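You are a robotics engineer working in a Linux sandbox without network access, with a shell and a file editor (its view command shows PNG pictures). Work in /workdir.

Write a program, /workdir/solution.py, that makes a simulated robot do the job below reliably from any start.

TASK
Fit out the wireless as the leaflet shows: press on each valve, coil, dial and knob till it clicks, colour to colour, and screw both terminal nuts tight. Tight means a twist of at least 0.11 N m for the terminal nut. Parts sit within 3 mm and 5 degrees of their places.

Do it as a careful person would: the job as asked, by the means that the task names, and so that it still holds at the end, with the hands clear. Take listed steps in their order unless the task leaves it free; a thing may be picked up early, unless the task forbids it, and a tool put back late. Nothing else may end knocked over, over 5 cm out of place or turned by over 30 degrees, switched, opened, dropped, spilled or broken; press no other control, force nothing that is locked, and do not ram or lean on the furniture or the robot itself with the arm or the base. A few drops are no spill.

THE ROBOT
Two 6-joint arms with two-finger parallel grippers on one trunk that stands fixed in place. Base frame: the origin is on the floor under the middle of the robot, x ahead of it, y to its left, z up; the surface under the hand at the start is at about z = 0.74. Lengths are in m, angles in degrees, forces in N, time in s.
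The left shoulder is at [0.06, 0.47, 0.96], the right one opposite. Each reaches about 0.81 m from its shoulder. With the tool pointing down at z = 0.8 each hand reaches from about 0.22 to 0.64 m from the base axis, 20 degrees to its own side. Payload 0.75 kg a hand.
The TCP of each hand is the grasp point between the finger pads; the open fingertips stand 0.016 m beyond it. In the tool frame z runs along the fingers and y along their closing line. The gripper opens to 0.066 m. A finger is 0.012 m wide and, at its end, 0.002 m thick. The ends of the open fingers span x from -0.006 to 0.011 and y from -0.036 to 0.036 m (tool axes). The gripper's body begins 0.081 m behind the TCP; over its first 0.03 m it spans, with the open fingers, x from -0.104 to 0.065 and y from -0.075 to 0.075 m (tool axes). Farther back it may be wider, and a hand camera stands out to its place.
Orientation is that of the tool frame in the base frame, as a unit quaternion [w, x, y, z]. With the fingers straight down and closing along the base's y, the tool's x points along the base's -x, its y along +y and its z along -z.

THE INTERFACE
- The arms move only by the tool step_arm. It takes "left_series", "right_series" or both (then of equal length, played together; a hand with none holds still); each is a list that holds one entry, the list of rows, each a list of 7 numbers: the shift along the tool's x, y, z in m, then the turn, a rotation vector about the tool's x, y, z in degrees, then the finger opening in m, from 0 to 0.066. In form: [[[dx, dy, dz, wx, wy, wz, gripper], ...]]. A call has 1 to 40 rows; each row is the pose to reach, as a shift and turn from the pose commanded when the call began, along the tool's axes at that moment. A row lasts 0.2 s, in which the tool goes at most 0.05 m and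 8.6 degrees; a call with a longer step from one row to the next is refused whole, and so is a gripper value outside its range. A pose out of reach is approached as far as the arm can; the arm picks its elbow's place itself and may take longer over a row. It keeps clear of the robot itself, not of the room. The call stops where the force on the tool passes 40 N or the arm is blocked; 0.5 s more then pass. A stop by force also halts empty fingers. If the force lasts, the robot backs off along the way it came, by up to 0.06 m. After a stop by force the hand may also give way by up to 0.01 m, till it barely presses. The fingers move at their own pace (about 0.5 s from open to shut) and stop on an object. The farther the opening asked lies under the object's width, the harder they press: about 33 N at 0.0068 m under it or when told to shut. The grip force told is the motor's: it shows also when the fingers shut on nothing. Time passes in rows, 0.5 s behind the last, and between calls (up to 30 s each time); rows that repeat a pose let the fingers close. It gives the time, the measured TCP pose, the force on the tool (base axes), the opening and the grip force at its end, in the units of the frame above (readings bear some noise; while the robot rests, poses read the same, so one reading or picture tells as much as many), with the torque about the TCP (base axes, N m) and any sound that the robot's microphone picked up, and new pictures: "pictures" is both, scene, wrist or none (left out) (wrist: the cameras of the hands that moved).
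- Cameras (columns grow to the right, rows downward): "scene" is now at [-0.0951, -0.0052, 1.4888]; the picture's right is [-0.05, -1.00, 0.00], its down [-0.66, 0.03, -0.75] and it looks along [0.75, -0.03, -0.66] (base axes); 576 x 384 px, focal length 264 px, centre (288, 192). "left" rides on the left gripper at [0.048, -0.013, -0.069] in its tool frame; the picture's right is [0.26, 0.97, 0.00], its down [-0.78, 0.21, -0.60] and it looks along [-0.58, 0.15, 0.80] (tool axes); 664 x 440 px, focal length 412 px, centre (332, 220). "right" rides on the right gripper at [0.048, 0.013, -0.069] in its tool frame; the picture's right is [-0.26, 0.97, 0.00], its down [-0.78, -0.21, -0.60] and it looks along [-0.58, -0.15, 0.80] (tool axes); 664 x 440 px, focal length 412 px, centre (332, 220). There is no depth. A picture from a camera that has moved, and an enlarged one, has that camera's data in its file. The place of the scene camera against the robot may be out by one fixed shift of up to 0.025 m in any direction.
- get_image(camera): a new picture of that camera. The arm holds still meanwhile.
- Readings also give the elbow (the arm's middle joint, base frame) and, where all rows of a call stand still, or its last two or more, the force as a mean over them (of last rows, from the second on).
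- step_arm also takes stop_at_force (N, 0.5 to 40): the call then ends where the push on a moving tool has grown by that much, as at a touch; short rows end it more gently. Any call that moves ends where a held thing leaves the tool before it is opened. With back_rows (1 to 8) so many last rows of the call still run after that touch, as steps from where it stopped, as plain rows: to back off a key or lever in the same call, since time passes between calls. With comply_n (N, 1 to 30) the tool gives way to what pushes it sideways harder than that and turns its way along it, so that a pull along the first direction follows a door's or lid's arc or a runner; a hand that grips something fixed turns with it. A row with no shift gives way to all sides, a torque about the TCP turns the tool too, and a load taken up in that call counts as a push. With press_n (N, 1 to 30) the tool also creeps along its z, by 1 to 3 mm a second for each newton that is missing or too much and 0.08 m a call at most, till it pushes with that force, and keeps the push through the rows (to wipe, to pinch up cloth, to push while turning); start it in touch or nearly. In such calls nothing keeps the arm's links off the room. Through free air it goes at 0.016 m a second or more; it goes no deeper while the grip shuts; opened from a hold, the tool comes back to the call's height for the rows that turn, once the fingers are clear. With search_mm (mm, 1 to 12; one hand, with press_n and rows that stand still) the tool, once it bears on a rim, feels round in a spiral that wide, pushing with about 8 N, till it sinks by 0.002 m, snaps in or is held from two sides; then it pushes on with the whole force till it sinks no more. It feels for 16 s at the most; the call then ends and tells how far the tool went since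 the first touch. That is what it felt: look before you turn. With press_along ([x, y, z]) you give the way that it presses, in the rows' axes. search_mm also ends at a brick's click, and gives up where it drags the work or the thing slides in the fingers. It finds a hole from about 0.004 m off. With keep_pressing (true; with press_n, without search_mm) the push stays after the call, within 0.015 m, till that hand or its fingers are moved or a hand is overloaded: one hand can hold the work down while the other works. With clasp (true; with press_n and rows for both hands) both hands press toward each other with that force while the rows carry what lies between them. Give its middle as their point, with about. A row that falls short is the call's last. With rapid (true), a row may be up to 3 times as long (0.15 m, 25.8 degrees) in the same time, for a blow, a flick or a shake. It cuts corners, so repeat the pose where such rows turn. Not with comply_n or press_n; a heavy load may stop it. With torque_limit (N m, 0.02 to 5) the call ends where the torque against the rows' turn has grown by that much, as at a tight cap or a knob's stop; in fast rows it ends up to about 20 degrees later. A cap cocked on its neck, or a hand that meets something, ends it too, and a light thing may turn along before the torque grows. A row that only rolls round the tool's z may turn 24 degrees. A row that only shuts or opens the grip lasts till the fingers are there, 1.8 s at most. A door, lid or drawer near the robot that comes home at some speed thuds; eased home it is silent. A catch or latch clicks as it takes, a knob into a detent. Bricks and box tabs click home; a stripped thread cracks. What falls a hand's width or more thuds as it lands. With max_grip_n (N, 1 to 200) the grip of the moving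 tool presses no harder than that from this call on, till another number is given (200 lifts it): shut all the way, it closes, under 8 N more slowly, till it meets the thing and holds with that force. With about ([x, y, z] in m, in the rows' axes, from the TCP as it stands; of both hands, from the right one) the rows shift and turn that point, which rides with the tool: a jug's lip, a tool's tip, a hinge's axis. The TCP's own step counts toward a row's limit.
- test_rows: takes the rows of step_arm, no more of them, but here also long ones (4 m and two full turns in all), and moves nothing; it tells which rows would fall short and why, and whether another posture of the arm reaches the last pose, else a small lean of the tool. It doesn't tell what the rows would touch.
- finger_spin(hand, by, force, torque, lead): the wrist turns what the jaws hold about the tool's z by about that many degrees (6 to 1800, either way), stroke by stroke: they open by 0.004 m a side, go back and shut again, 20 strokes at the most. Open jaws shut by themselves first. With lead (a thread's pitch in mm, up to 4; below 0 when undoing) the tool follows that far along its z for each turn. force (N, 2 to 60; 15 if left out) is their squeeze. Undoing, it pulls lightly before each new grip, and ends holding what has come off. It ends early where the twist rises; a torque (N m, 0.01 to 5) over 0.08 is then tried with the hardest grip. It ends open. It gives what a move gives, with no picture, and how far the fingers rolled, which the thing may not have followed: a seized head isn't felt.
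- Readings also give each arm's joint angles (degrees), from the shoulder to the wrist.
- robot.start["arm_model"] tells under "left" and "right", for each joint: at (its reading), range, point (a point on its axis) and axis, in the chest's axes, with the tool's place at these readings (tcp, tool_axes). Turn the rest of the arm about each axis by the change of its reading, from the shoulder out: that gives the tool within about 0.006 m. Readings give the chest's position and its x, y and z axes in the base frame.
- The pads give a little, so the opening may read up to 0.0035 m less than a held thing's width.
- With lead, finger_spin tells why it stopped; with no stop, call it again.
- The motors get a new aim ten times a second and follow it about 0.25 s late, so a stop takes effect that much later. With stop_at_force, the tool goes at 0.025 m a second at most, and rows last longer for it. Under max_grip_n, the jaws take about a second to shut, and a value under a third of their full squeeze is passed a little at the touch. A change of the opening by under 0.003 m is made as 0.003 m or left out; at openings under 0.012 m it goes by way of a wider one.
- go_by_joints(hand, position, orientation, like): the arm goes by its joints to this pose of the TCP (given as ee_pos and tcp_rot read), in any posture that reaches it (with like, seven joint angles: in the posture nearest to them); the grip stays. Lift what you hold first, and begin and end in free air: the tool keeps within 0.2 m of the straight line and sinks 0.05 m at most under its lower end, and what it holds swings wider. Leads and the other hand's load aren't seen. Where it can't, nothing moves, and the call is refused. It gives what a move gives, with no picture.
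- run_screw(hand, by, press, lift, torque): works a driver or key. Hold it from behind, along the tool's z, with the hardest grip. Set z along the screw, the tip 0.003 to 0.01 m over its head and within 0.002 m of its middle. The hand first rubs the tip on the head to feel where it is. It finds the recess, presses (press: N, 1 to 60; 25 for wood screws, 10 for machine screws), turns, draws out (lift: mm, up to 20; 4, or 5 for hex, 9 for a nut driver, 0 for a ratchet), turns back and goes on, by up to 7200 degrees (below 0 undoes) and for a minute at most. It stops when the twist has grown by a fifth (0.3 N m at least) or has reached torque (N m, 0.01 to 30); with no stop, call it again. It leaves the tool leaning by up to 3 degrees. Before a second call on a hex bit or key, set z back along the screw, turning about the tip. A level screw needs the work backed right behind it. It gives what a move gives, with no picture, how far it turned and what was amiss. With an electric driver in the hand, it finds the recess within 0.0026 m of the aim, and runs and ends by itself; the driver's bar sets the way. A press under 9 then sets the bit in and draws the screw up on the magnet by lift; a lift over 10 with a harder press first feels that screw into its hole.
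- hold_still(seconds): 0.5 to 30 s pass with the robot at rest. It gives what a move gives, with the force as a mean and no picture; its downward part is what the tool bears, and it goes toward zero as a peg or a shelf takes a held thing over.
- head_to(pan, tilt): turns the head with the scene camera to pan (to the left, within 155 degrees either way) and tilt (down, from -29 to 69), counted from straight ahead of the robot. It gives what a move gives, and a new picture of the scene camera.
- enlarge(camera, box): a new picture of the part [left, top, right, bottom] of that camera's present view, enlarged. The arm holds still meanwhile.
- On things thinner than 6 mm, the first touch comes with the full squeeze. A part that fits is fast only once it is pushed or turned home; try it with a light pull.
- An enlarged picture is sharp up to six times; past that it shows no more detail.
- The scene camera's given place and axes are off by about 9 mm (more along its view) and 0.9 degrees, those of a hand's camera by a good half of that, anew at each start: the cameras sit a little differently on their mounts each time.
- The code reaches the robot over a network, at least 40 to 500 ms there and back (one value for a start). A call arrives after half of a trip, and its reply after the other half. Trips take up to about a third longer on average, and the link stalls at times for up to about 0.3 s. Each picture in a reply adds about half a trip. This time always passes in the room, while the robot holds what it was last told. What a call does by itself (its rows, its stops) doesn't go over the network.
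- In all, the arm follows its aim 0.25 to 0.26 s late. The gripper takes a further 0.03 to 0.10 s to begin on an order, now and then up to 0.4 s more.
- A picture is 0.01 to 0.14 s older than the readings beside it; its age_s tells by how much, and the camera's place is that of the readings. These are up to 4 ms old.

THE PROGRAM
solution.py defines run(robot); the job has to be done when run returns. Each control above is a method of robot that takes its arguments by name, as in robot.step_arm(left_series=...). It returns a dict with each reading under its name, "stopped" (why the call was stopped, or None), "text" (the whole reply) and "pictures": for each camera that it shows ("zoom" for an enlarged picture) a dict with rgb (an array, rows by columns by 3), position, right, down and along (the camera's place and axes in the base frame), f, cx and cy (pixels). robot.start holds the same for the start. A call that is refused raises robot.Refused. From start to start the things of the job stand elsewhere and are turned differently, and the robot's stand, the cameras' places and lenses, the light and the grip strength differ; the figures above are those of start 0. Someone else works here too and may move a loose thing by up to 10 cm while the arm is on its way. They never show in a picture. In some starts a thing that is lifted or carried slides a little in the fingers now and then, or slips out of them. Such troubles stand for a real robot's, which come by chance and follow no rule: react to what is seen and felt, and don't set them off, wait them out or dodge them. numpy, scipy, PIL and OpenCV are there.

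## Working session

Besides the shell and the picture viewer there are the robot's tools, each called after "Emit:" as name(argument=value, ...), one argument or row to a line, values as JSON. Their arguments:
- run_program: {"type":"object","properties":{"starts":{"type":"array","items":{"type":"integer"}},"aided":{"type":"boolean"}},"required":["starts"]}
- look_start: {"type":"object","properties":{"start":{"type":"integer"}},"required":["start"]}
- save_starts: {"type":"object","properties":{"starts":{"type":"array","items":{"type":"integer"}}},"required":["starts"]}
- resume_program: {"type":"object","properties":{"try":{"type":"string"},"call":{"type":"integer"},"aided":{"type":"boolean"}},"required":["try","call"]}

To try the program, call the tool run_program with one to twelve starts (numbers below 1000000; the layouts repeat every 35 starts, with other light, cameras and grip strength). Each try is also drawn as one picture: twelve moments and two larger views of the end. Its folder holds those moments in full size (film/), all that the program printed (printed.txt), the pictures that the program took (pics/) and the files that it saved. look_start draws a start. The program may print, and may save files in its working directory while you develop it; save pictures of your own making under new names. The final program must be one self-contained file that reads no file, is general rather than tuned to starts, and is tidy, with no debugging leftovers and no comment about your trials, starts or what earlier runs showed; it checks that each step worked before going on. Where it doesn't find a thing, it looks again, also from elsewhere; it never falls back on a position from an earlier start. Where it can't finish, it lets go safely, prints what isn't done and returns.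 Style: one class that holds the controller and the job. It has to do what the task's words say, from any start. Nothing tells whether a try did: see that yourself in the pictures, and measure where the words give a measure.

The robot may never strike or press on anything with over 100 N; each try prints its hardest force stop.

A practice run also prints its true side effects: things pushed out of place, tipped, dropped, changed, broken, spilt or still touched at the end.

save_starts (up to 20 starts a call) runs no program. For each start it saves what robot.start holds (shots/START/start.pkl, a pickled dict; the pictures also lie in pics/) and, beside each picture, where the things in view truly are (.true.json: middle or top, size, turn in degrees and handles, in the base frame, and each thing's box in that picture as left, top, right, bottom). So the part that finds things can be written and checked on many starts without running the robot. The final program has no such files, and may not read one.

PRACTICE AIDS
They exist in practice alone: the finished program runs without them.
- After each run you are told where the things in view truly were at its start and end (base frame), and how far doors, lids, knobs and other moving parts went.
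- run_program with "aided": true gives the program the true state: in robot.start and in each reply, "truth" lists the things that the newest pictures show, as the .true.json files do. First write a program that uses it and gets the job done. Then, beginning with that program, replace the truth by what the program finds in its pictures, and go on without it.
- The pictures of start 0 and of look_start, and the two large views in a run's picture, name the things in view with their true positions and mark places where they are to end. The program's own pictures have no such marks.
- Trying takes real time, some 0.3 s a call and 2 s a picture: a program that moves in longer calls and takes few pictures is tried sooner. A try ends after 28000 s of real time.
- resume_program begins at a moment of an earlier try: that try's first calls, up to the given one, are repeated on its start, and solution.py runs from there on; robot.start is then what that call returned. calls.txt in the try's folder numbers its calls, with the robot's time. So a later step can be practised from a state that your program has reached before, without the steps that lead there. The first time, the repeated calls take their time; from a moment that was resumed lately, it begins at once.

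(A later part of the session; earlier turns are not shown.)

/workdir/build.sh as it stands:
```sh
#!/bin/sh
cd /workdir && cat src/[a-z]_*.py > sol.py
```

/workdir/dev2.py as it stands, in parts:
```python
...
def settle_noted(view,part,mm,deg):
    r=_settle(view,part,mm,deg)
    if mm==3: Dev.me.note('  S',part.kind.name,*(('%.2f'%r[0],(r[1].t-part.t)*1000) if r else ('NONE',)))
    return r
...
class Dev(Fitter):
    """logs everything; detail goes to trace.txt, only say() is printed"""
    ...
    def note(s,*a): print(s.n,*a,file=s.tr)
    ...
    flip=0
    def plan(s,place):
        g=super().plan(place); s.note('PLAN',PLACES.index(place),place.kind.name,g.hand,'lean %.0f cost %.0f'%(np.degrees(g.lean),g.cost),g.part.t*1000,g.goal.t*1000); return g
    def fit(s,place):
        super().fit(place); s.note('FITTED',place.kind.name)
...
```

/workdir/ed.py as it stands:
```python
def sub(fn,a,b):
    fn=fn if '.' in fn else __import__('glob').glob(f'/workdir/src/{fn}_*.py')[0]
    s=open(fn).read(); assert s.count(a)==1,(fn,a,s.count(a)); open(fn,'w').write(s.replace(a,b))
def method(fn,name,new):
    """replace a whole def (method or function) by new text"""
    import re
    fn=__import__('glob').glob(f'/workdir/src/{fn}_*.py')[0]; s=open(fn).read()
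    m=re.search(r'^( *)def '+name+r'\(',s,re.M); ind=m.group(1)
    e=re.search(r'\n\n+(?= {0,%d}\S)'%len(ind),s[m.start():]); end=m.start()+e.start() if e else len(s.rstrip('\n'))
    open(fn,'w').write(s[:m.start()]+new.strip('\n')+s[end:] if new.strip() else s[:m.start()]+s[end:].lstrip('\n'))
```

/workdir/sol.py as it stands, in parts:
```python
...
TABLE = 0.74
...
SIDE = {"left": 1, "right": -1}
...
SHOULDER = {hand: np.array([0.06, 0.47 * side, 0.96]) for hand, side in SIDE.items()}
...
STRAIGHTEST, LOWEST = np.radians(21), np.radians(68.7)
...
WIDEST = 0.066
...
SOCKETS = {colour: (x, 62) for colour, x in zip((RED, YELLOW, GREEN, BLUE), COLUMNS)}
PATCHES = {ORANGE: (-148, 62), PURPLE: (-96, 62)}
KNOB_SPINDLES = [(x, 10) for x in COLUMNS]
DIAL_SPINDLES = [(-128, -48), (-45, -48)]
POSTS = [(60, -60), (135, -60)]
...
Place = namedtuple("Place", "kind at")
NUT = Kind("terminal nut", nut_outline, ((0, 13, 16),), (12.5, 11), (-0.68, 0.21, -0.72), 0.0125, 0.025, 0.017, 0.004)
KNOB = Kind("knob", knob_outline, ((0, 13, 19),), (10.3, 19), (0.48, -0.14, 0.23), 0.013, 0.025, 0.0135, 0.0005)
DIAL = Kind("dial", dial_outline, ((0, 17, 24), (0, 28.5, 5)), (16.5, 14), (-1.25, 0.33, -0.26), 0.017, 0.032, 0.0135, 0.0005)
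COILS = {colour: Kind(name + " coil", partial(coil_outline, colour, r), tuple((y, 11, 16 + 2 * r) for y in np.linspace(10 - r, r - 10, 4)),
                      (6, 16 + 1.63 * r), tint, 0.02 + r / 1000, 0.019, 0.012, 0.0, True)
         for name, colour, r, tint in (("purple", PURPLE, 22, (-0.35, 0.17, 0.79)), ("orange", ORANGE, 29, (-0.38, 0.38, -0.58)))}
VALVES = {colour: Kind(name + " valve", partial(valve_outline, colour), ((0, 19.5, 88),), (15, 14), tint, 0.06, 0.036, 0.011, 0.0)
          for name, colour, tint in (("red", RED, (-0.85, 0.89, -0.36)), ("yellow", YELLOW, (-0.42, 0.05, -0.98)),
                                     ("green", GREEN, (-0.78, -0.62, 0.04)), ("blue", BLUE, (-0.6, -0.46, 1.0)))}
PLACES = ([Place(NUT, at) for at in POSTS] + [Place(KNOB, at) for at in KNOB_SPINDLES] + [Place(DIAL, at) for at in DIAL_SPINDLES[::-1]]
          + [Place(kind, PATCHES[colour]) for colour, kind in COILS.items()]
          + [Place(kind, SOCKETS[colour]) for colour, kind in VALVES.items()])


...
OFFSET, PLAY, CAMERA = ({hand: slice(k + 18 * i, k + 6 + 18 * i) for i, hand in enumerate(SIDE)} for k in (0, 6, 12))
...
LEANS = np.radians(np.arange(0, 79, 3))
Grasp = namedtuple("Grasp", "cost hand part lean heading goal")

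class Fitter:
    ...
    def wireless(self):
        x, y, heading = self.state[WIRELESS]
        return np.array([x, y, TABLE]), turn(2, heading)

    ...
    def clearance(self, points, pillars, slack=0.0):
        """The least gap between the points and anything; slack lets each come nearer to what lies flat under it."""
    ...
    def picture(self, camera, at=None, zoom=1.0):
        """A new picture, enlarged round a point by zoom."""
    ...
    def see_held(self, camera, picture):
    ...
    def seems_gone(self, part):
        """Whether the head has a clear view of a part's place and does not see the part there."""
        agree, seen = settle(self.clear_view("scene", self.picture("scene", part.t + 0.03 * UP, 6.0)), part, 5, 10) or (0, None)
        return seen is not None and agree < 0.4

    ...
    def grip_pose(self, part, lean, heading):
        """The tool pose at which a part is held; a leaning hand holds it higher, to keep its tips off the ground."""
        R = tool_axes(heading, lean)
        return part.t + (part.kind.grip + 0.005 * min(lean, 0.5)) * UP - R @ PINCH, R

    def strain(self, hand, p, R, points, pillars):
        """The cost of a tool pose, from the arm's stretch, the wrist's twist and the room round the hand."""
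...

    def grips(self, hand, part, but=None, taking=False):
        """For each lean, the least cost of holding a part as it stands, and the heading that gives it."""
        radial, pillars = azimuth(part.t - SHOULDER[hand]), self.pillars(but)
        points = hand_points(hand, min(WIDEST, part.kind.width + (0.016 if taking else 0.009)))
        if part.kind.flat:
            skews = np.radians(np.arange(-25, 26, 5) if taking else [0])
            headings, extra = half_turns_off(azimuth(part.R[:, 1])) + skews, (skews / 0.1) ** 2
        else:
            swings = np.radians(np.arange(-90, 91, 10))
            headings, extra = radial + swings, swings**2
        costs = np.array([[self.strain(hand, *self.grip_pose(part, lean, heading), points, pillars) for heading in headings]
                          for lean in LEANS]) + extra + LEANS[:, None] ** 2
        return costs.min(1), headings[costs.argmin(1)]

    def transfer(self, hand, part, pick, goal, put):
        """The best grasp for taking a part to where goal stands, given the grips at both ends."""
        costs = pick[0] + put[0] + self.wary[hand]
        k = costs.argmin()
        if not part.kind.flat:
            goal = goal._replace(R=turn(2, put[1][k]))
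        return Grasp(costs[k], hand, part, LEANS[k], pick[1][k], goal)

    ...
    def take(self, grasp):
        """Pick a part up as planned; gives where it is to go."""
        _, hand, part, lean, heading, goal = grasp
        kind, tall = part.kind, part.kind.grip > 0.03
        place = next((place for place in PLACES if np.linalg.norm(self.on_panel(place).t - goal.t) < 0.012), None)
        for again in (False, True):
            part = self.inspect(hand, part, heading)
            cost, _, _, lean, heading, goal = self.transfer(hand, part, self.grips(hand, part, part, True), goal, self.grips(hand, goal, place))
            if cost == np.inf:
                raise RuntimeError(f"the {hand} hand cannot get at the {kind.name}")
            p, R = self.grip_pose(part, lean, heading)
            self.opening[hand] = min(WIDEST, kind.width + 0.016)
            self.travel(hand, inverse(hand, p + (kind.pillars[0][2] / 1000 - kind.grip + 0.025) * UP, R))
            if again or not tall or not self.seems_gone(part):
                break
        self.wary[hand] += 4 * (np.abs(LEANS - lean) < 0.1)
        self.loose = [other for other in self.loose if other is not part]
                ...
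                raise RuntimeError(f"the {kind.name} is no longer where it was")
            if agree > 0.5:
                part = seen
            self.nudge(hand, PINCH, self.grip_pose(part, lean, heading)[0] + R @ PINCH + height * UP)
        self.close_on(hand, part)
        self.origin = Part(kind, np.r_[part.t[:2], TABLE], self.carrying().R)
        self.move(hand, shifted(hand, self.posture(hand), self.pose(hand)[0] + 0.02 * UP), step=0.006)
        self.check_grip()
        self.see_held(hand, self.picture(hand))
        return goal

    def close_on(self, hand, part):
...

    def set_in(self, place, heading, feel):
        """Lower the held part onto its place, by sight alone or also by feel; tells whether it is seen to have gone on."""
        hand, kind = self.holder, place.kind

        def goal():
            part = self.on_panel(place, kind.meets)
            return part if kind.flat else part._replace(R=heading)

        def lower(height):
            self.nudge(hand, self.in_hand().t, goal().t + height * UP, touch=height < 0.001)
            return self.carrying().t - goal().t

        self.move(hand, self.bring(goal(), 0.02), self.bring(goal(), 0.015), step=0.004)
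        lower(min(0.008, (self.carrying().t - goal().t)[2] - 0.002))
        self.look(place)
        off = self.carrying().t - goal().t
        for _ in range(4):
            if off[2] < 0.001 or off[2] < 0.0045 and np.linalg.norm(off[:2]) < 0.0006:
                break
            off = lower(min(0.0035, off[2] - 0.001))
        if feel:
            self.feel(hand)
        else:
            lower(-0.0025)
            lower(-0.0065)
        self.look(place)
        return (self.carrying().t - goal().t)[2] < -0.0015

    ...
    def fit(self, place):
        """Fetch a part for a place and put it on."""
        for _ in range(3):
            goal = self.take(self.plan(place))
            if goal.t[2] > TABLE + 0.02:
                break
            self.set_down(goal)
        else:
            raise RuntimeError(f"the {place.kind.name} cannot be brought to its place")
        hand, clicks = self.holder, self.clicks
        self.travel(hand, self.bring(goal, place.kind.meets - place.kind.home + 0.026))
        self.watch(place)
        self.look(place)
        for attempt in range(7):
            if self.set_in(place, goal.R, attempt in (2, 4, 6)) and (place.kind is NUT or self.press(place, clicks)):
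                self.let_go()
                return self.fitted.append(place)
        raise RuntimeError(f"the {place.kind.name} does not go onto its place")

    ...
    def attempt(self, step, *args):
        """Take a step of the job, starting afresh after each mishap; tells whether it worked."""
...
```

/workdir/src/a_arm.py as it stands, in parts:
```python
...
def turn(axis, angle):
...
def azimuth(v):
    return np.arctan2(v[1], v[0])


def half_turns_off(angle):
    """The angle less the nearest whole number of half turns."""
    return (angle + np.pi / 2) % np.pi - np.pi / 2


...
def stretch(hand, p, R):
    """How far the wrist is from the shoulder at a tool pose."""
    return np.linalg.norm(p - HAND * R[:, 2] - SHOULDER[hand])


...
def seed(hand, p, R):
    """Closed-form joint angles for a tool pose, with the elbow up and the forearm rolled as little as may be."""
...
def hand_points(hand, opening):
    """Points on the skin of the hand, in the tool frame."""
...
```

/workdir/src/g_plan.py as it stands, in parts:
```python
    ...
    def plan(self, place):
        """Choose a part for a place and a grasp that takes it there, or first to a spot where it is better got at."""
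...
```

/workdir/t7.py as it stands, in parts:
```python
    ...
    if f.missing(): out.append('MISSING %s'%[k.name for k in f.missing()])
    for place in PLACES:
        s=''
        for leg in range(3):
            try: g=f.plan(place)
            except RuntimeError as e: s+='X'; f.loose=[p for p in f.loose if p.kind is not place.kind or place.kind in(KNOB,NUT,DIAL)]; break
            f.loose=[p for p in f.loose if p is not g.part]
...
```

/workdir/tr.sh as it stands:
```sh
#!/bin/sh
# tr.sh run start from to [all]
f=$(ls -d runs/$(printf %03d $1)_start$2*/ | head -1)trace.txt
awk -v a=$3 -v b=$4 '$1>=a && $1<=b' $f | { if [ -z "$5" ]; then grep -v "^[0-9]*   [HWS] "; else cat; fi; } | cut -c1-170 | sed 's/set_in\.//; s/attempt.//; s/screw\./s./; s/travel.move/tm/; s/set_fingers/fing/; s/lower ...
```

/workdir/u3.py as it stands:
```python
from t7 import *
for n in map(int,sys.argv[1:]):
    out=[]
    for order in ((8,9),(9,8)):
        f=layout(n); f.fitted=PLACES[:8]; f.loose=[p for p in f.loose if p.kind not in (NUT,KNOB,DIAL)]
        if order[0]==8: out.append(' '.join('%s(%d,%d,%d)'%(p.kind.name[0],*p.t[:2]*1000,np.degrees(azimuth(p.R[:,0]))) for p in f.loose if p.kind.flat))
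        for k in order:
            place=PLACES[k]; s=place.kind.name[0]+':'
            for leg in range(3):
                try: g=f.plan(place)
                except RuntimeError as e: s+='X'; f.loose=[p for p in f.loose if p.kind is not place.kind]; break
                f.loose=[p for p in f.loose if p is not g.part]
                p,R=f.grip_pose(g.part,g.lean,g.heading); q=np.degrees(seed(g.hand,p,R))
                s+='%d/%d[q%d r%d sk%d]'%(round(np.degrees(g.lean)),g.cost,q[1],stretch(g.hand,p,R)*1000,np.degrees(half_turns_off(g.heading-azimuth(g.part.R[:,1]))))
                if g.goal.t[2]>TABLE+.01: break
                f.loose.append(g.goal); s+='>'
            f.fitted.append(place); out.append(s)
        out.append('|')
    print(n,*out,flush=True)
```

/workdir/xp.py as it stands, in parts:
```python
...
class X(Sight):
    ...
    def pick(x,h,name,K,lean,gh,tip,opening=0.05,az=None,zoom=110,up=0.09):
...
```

```bash
cd /workdir && python - <<'E'
from ed import *
method('g','strain','''    def strain(self, hand, p, R, points, pillars, reserve=0.0):
        """The cost of a tool pose, from the arm's stretch, the wrist's twist, the room round the hand and the shoulder's way."""
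        reach = stretch(hand, p, R)
        if not 0.26 < reach < 0.601:
            return np.inf
        gap, q = self.clearance(p + points @ R.T, pillars, 0.015 * (points[:, 2] > -0.012)), seed(hand, p, R)
        spare = LOWEST - (q - self.state[OFFSET[hand]])[1]
        if gap < 0.001 or spare < 0 or q[4] > 2.1:
            return np.inf
        lack = np.array([reach - 0.53, 0.016 - gap, 0.06 + reserve - spare]) / [0.025, 0.003, 0.02]
        return (np.maximum(lack, 0) ** 2).sum() + 1.5 * q[3] ** 2
''')
method('g','grips','''    def grips(self, hand, part, but=None, taking=False):
        """For each lean, the least cost of holding a part as it stands, and the heading that gives it.

        A flat part turns to fit the fingers that take it, and has a little play on its pins. Pressing takes a reserve of way.
        """
        radial, pillars = azimuth(part.t - SHOULDER[hand]), self.pillars(but)
        points = hand_points(hand, min(WIDEST, part.kind.width + (0.016 if taking else 0.009)))
        if part.kind.flat:
            skews = np.arange(-5, 6) * np.radians(5 if taking else 1.2)
            headings, extra = half_turns_off(azimuth(part.R[:, 1])) + skews, (skews / (0.1 if taking else 0.022)) ** 2
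        else:
            swings = np.radians(np.arange(-90, 91, 10))
            headings, extra = radial + swings, swings**2
        costs = np.array([[self.strain(hand, *self.grip_pose(part, lean, heading), points, pillars, 0 if taking else 0.04)
                           for heading in headings] for lean in LEANS]) + extra + LEANS[:, None] ** 2
        return costs.min(1), headings[costs.argmin(1)]
''')
method('g','transfer','''    def transfer(self, hand, part, pick, goal, put):
        """The best grasp for taking a part to where goal stands, given the grips at both ends."""
        costs = pick[0] + put[0] + self.wary[hand]
        k = costs.argmin()
        return Grasp(costs[k], hand, part, LEANS[k], pick[1][k], goal, turn(2, put[1][k] - np.pi / 2 * part.kind.flat))
''')
sub('a','"cost hand part lean heading goal")','"cost hand part lean heading goal turned")')
sub('h','_, hand, part, lean, heading, goal = grasp','_, hand, part, lean, heading, goal, _ = grasp')
sub('h','''            cost, _, _, lean, heading, goal = self.transfer(hand, part, self.grips(hand, part, part, True), goal, self.grips(hand, goal, place))
''','''            pick, put = self.grips(hand, part, part, True), self.grips(hand, goal, place, place is None)
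            cost, _, _, lean, heading, _, turned = self.transfer(hand, part, pick, goal, put)
''')
sub('h','''        self.see_held(hand, self.picture(hand))
        return goal
''','''        self.see_held(hand, self.picture(hand))
        return goal._replace(R=turned)
''')
sub('h','def set_in(self, place, heading, feel):','def set_in(self, place, turned, feel):')
sub('h','''            return part if kind.flat else part._replace(R=heading)
''','''            return part._replace(R=part.R @ turned)
''')
sub('h','hand, clicks = self.holder, self.clicks\n','hand, clicks, turned = self.holder, self.clicks, self.wireless()[1].T @ goal.R\n')
sub('h','self.set_in(place, goal.R,','self.set_in(place, turned,')
sub('u3.py','f.loose.append(g.goal)','f.loose.append(g.goal._replace(R=g.turned))')
sub('u3.py',"                if g.goal.t[2]>TABLE+.01: break","                hd=azimuth(g.turned[:,1]); s+='put[q%d sk%.1f]'%(np.degrees(seed(g.hand,*f.grip_pose(g.goal,g.lean,hd))[1]),np.degrees(hd-azimuth(g.goal.R[:,1])))\n                if g.goal.t[2]>TABLE+.01: break")
sub('u3.py','((8,9),(9,8))','((8,9),)')
sub('t7.py','f.loose.append(g.goal)','f.loose.append(g.goal._replace(R=g.turned))')
E
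./build.sh; python u3.py 33 14 7 1 12 0 15 21 25 29 5 19
```

```text
Traceback (most recent call last):
  File "<stdin>", line 37, in <module>
  File "/workdir/ed.py", line 3, in sub
    s=open(fn).read(); assert s.count(a)==1,(fn,a,s.count(a)); open(fn,'w').write(s.replace(a,b))
                              ^^^^^^^^^^^^^
AssertionError: ('/workdir/src/a_arm.py', '"cost hand part lean heading goal")', 0)
Traceback (most recent call last):
  File "/workdir/u3.py", line 10, in <module>
    try: g=f.plan(place)
           ~~~~~~^^^^^^^
  File "/workdir/sol.py", line 1112, in plan
    routes = [[route(part, pick, other, put) for part, pick in zip(parts, picks)] for other, put in zip(places, puts)]
               ~~~~~^^^^^^^^^^^^^^^^^^^^^^^^
  File "/workdir/sol.py", line 1106, in route
    grasps = [best(part, pick, goal, put)]
              ~~~~^^^^^^^^^^^^^^^^^^^^^^^
  File "/workdir/sol.py", line 1102, in best
    return min((self.transfer(hand, part, pick[hand], goal, put[hand]) for hand in SIDE), key=lambda grasp: grasp.cost)
  File "/workdir/sol.py", line 1102, in <genexpr>
    return min((self.transfer(hand, part, pick[hand], goal, put[hand]) for hand in SIDE), key=lambda grasp: grasp.cost)
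                ~~~~~~~~~~~~~^^^^^^^^^^^^^^^^^^^^^^^^^^^^^^^^^^^^^^^^^
  File "/workdir/sol.py", line 1080, in transfer
    return Grasp(costs[k], hand, part, LEANS[k], pick[1][k], goal, turn(2, put[1][k] - np.pi / 2 * part.kind.flat))
TypeError: Grasp.__new__() takes 7 positional arguments but 8 were given
```

```bash
cd /workdir && grep -n "^Grasp\|^OFFSET" src/*.py; python - <<'E'
from ed import *
sub('d','"cost hand part lean heading goal")','"cost hand part lean heading goal turned")')
sub('h','_, hand, part, lean, heading, goal = grasp','_, hand, part, lean, heading, goal, _ = grasp')
sub('h','''            cost, _, _, lean, heading, goal = self.transfer(hand, part, self.grips(hand, part, part, True), goal, self.grips(hand, goal, place))
''','''            pick, put = self.grips(hand, part, part, True), self.grips(hand, goal, place, place is None)
            cost, _, _, lean, heading, _, turned = self.transfer(hand, part, pick, goal, put)
''')
sub('h','''        self.see_held(hand, self.picture(hand))
        return goal
''','''        self.see_held(hand, self.picture(hand))
        return goal._replace(R=turned)
''')
sub('h','def set_in(self, place, heading, feel):','def set_in(self, place, turned, feel):')
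sub('h','''            return part if kind.flat else part._replace(R=heading)
''','''            return part._replace(R=part.R @ turned)
''')
sub('h','hand, clicks = self.holder, self.clicks\n','hand, clicks, turned = self.holder, self.clicks, self.wireless()[1].T @ goal.R\n')
sub('h','self.set_in(place, goal.R,','self.set_in(place, turned,')
sub('u3.py','f.loose.append(g.goal)','f.loose.append(g.goal._replace(R=g.turned))')
sub('u3.py',"                if g.goal.t[2]>TABLE+.01: break","                hd=azimuth(g.turned[:,1]); s+='put[q%d sk%.1f]'%(np.degrees(seed(g.hand,*f.grip_pose(g.goal,g.lean,hd))[1]),np.degrees(hd-azimuth(g.goal.R[:,1])))\n                if g.goal.t[2]>TABLE+.01: break")
sub('u3.py','((8,9),(9,8))','((8,9),)')
sub('t7.py','f.loose.append(g.goal)','f.loose.append(g.goal._replace(R=g.turned))')
E
./build.sh; python u3.py 33 14 7 1 12 0 15 21 25 29 5 19
```

```text
src/d_motion.py:3:OFFSET, PLAY, CAMERA = ({hand: slice(k + 18 * i, k + 6 + 18 * i) for i, hand in enumerate(SIDE)} for k in (0, 6, 12))
src/d_motion.py:11:Grasp = namedtuple("Grasp", "cost hand part lean heading goal")
33 o(672,226,-73) p(673,330,-112) p:60/31[q47 r458 sk0]put[q65 sk-4.8] o:45/8[q55 r544 sk-4]put[q55 sk0.0] |
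14 o(689,226,-62) p(645,364,-122) p:63/21[q45 r436 sk0]put[q66 sk-2.4] o:48/11[q63 r575 sk-4]put[q55 sk0.0] |
7 o(706,232,-52) p(622,276,-84) p:60/14[q45 r444 sk0]put[q63 sk-2.4] o:48/21[q63 r576 sk-20]put[q53 sk0.0] |
1 o(677,222,-114) p(628,284,-109) p:66/18[q45 r418 sk0]put[q65 sk-1.2] o:57/8[q50 r494 sk0]put[q60 sk-1.2] |
12 o(663,204,-111) p(638,364,-66) p:66/19[q49 r453 sk0]put[q65 sk-1.2] o:57/8[q49 r489 sk0]put[q60 sk0.0] |
0 o(734,227,-100) p(650,253,-106) p:66/13[q48 r449 sk0]put[q64 sk-1.2] o:54/10[q59 r552 sk-5]put[q59 sk-1.2] |
15 o(657,253,-91) p(662,354,-83) p:60/11[q46 r451 sk0]put[q63 sk-1.2] o:39/5[q47 r514 sk0]put[q52 sk0.0] |
21 o(654,238,-77) p(665,301,-68) p:63/24[q48 r462 sk-20]put[q63 sk-1.2] o:42/5[q51 r530 sk0]put[q52 sk0.0] |
25 o(625,217,-98) p(683,270,-55) p:27/34[q64 r589 sk-9]put[q47 sk0.0]>54/9[q50 r497 sk0]put[q62 sk0.0] o:42/8[q44 r488 sk0]put[q61 sk0.0] |
29 o(687,234,-119) p(705,298,-61) p:36/36[q65 r586 sk0]put[q59 sk0.0] o:42/3[q52 r534 sk0]put[q48 sk0.0] |
5 o(683,252,-121) p(678,314,-67) p:36/26[q51 r533 sk-10]put[q50 sk0.0] o:36/2[q52 r542 sk0]put[q40 sk0.0] |
19 o(661,242,-72) p(725,330,-95) p:54/9[q53 r515 sk-5]put[q63 sk0.0] o:42/5[q53 r542 sk0]put[q50 sk0.0] |
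```

```bash
cd /workdir && python - <<'E'
from ed import *
sub('c','''PLACES = ([Place(NUT, at) for at in POSTS] + [Place(KNOB, at) for at in KNOB_SPINDLES] + [Place(DIAL, at) for at in DIAL_SPINDLES[::-1]]
          + [Place(kind, PATCHES[colour]) for colour, kind in COILS.items()]
          + [Place(kind, SOCKETS[colour]) for colour, kind in VALVES.items()])
''','''LEAFLET = ([Place(NUT, at) for at in POSTS],
           [Place(KNOB, at) for at in KNOB_SPINDLES],
           [Place(DIAL, at) for at in DIAL_SPINDLES],
           [Place(kind, PATCHES[colour]) for colour, kind in COILS.items()],
           [Place(kind, SOCKETS[colour]) for colour, kind in VALVES.items()])
PLACES = [place for step in LEAFLET for place in step]
''')
sub('c','DIAL_SPINDLES = [(-128, -48), (-45, -48)]','DIAL_SPINDLES = [(-45, -48), (-128, -48)]')
open('src/g_plan.py','a').write('''
    def forecast(self, places):
        """What it would cost to fit these places in this order."""
        loose, fitted, total = self.loose, self.fitted, 0.0
        try:
            for place in places:
                grasp = self.plan(place)
                total += grasp.cost
                self.loose, self.fitted = [part for part in self.loose if part is not grasp.part], self.fitted + [place]
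        except RuntimeError:
            total = np.inf
        self.loose, self.fitted = loose, fitted
        return total

    def in_order(self):
        """The places step by step as the leaflet shows them, each step from the end where the parts are best got at."""
        for step in LEAFLET:
            cost = self.forecast(step)
            yield from step[::-1] if cost > 20 and self.forecast(step[::-1]) < cost - 5 else step
''')
sub('h','''        for place in PLACES:
            self.wary = {hand: 0 * LEANS for hand in SIDE}
            if self.attempt(self.fit, place) and place.kind is NUT:
                self.attempt(self.screw, place)
''','''        for place in self.in_order():
            if self.attempt(self.fit, place) and place.kind is NUT:
                self.attempt(self.screw, place)
            self.wary = {hand: 0 * LEANS for hand in SIDE}
''')
sub('t7.py','for place in PLACES:','for place in f.in_order():')
sub('t7.py',"        s=''\n","        s=place.kind.name[0]\n")
E
./build.sh; (python t7.py $(seq 0 17) > v/p1.txt & python t7.py $(seq 18 34) > v/p2.txt; wait); cat v/p1.txt v/p2.txt | cut -d' ' -f1,2,3,10-16
```

```text
0 tL51/4 tL12/12>R12/0 pL66/13 oL54/10 rR66/11 yR45/8 gR48/1 bR36/0 23s
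1 tL51/4 tR48/1 pL66/18 oL57/8 rR66/6 yR45/4 gR42/1 bR30/0 21s
2 tL39/1 tL48/3 pL42/4 oL39/2 rR48/1 yR27/2 gR21/0 bR15/0 23s
3 tL51/2 tL12/12>R12/0 pL54/5 oL33/9 rR12/19>R66/7 yR57/9 gR51/2 bR42/1 24s
4 tL51/3 tL12/12>R12/0 pL45/11 oL36/3 rR63/2 yR51/2 gR45/1 bR39/1 22s
5 tL48/1 tL15/12>R9/0 oL27/5 pL30/11 rR60/2 yR36/6 gR42/1 bR36/1 23s
6 tL51/7 tL12/12>R15/0 pL54/7 oL45/5 rR72/4 yR48/8 gR51/3 bR48/3 21s
7 tL12/12>R24/0 tL12/12>R15/0 pL60/14 oL48/21 rR75/5 yR72/12(64) gR54/4 bR54/4 26s
8 tL48/1 tL12/12>R12/0 pL42/6 oL42/3 rR66/5 yR57/3 gR45/1 bR36/0 20s
9 tL45/1 tL48/3 pL54/5 oL48/9 rR63/2 yR42/2 gR30/0 bR33/0 20s
10 tL51/5 tR51/11(68) pL63/11 oL45/6 rR72/5 yR42/14 gR51/2 bR45/1 20s
11 tL45/2 tL12/12>R12/0 oL45/6 pL60/14 rR63/2 yR48/1 gR33/0 bR54/1 19s
12 tL51/4 tR51/9(67) pL66/19 oL57/8 rR66/5 yR54/5 gR42/1 bR60/2 18s
13 tL51/5 tL12/12>R12/0 pL60/11 oL57/11 rR66/4 yR36/19 gR42/1 bR33/1 22s
14 tL12/12>R21/0 tL12/12>R12/0 pL63/21 oL48/11 rR72/4 yR45/14 gR51/3 bR45/2 29s
15 tL12/12>R24/0 tL12/12>R18/0 pL60/11 oL39/5 rR75/5 yR72/8 gR66/5 bR54/5 25s
16 tL48/2 tL12/12>R12/0 pL51/4 oL39/6 rR69/4 yR54/14(66) gR48/2 bR42/1 23s
17 tL51/2 tL6/12>R6/0 pL39/5 oL42/4 rR66/3 yR45/4 gR42/1 bR45/2 25s
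18 tL51/4 tR39/1 pL54/8 oL39/5 rR72/6 yR45/9 gR51/3 bR45/2 23s
19 tL51/11 tR51/3(64) pL54/9 oL42/5 rR63/3 yR51/6 gR48/3 bR51/4 20s
20 tL51/2 tL12/12>R12/0 oL45/5 pL57/13 rR66/3 yR33/11 gR42/1 bR33/0 23s
21 tL12/12>R18/0 tL12/12>R12/0 oL42/4 pL57/19 rR66/3 yR36/11 gR48/2 bR42/2 25s
22 tL51/7 tL12/12>R12/0 pL54/7 oL42/5 rR57/2 yR45/6(65) gR39/1 bR63/3 24s
23 tL51/3 tL9/12>R9/0 pL45/5 oL33/3 rR60/3 yR30/5 gR36/1 bR30/0 22s
24 tL48/3 tL12/12>R12/0 pL54/7 oL57/7 rR66/6 yR57/5 gR45/1 bR51/1 20s
25 tL51/2 tL12/12>R12/0 oL54/7 pL54/17 rR66/6 yR27/15>R60/2 gR45/1 bR36/0 24s
26 tL45/2 tL12/12>R12/0 pL51/15 oL48/6 rR66/3 yR51/1 gR36/0 bR48/1 21s
27 tL51/5 tL12/12>R12/0 pL51/8 oL42/4 rR60/2 yR36/9 gR39/1 bR36/1 21s
28 tL48/1 tR51/3(64) pL48/6 oL39/11(65) rR66/5 yR27/15>R60/2 gR48/1 bR54/2 21s
29 tL42/1 tL48/4 oL45/4 pL54/13 rR66/3 yR36/6 gR36/0 bR54/2 19s
30 tL45/1 tR48/1 pL66/11 oL45/5 rR63/2 yR42/3 gR36/0 bR51/1 19s
31 tL48/5 tL12/12>R12/0 pL60/9 oL48/5 rR66/3 yR39/4 gR39/1 bR33/0 20s
32 tL51/3 tL12/12>R12/0 pL42/7 oL39/5 rR66/3 yR36/11 gR45/2 bR42/1 21s
33 tL12/12>R21/0 tL12/12>R18/0 pL60/31 oL45/8 rR63/4 yR72/7 gR54/5 bR51/4 29s
34 tL48/2 tL12/12>R12/0 pL54/7 oL42/5 rR66/3 yR42/6 gR39/0 bR30/0 21s
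```

```bash
cd /workdir && cat > solution.py <<'E'
import sys; sys.path.insert(0,'/workdir')
from dev2 import *
def run(robot): Dev(robot).run()
E
python - <<'E'
from ed import *
sub('dev2.py','''    def plan(s,place):
        g=super().plan(place); s.note(''','''    def seems_gone(s,part):
        r=super().seems_gone(part); s.note('GONE?',r); return r
    def forecast(s,places):
        s.quiet=True; c=super().forecast(places); s.quiet=False; return c
    quiet=False
    def plan(s,place):
        g=super().plan(place)
        if not s.quiet: s.note(''')
sub('dev2.py',"g.part.t*1000,g.goal.t*1000); return g","g.part.t*1000,g.goal.t*1000)\n        return g")
sub('dev2.py',"if mm==3: Dev.me.note('  S',","if mm in(3,5): Dev.me.note('  S%d'%mm,")
E
sed -i 's/\[HWS\] "/[HWS]"/' tr.sh; python -c "import dev2"
```

```text
(no output)
```

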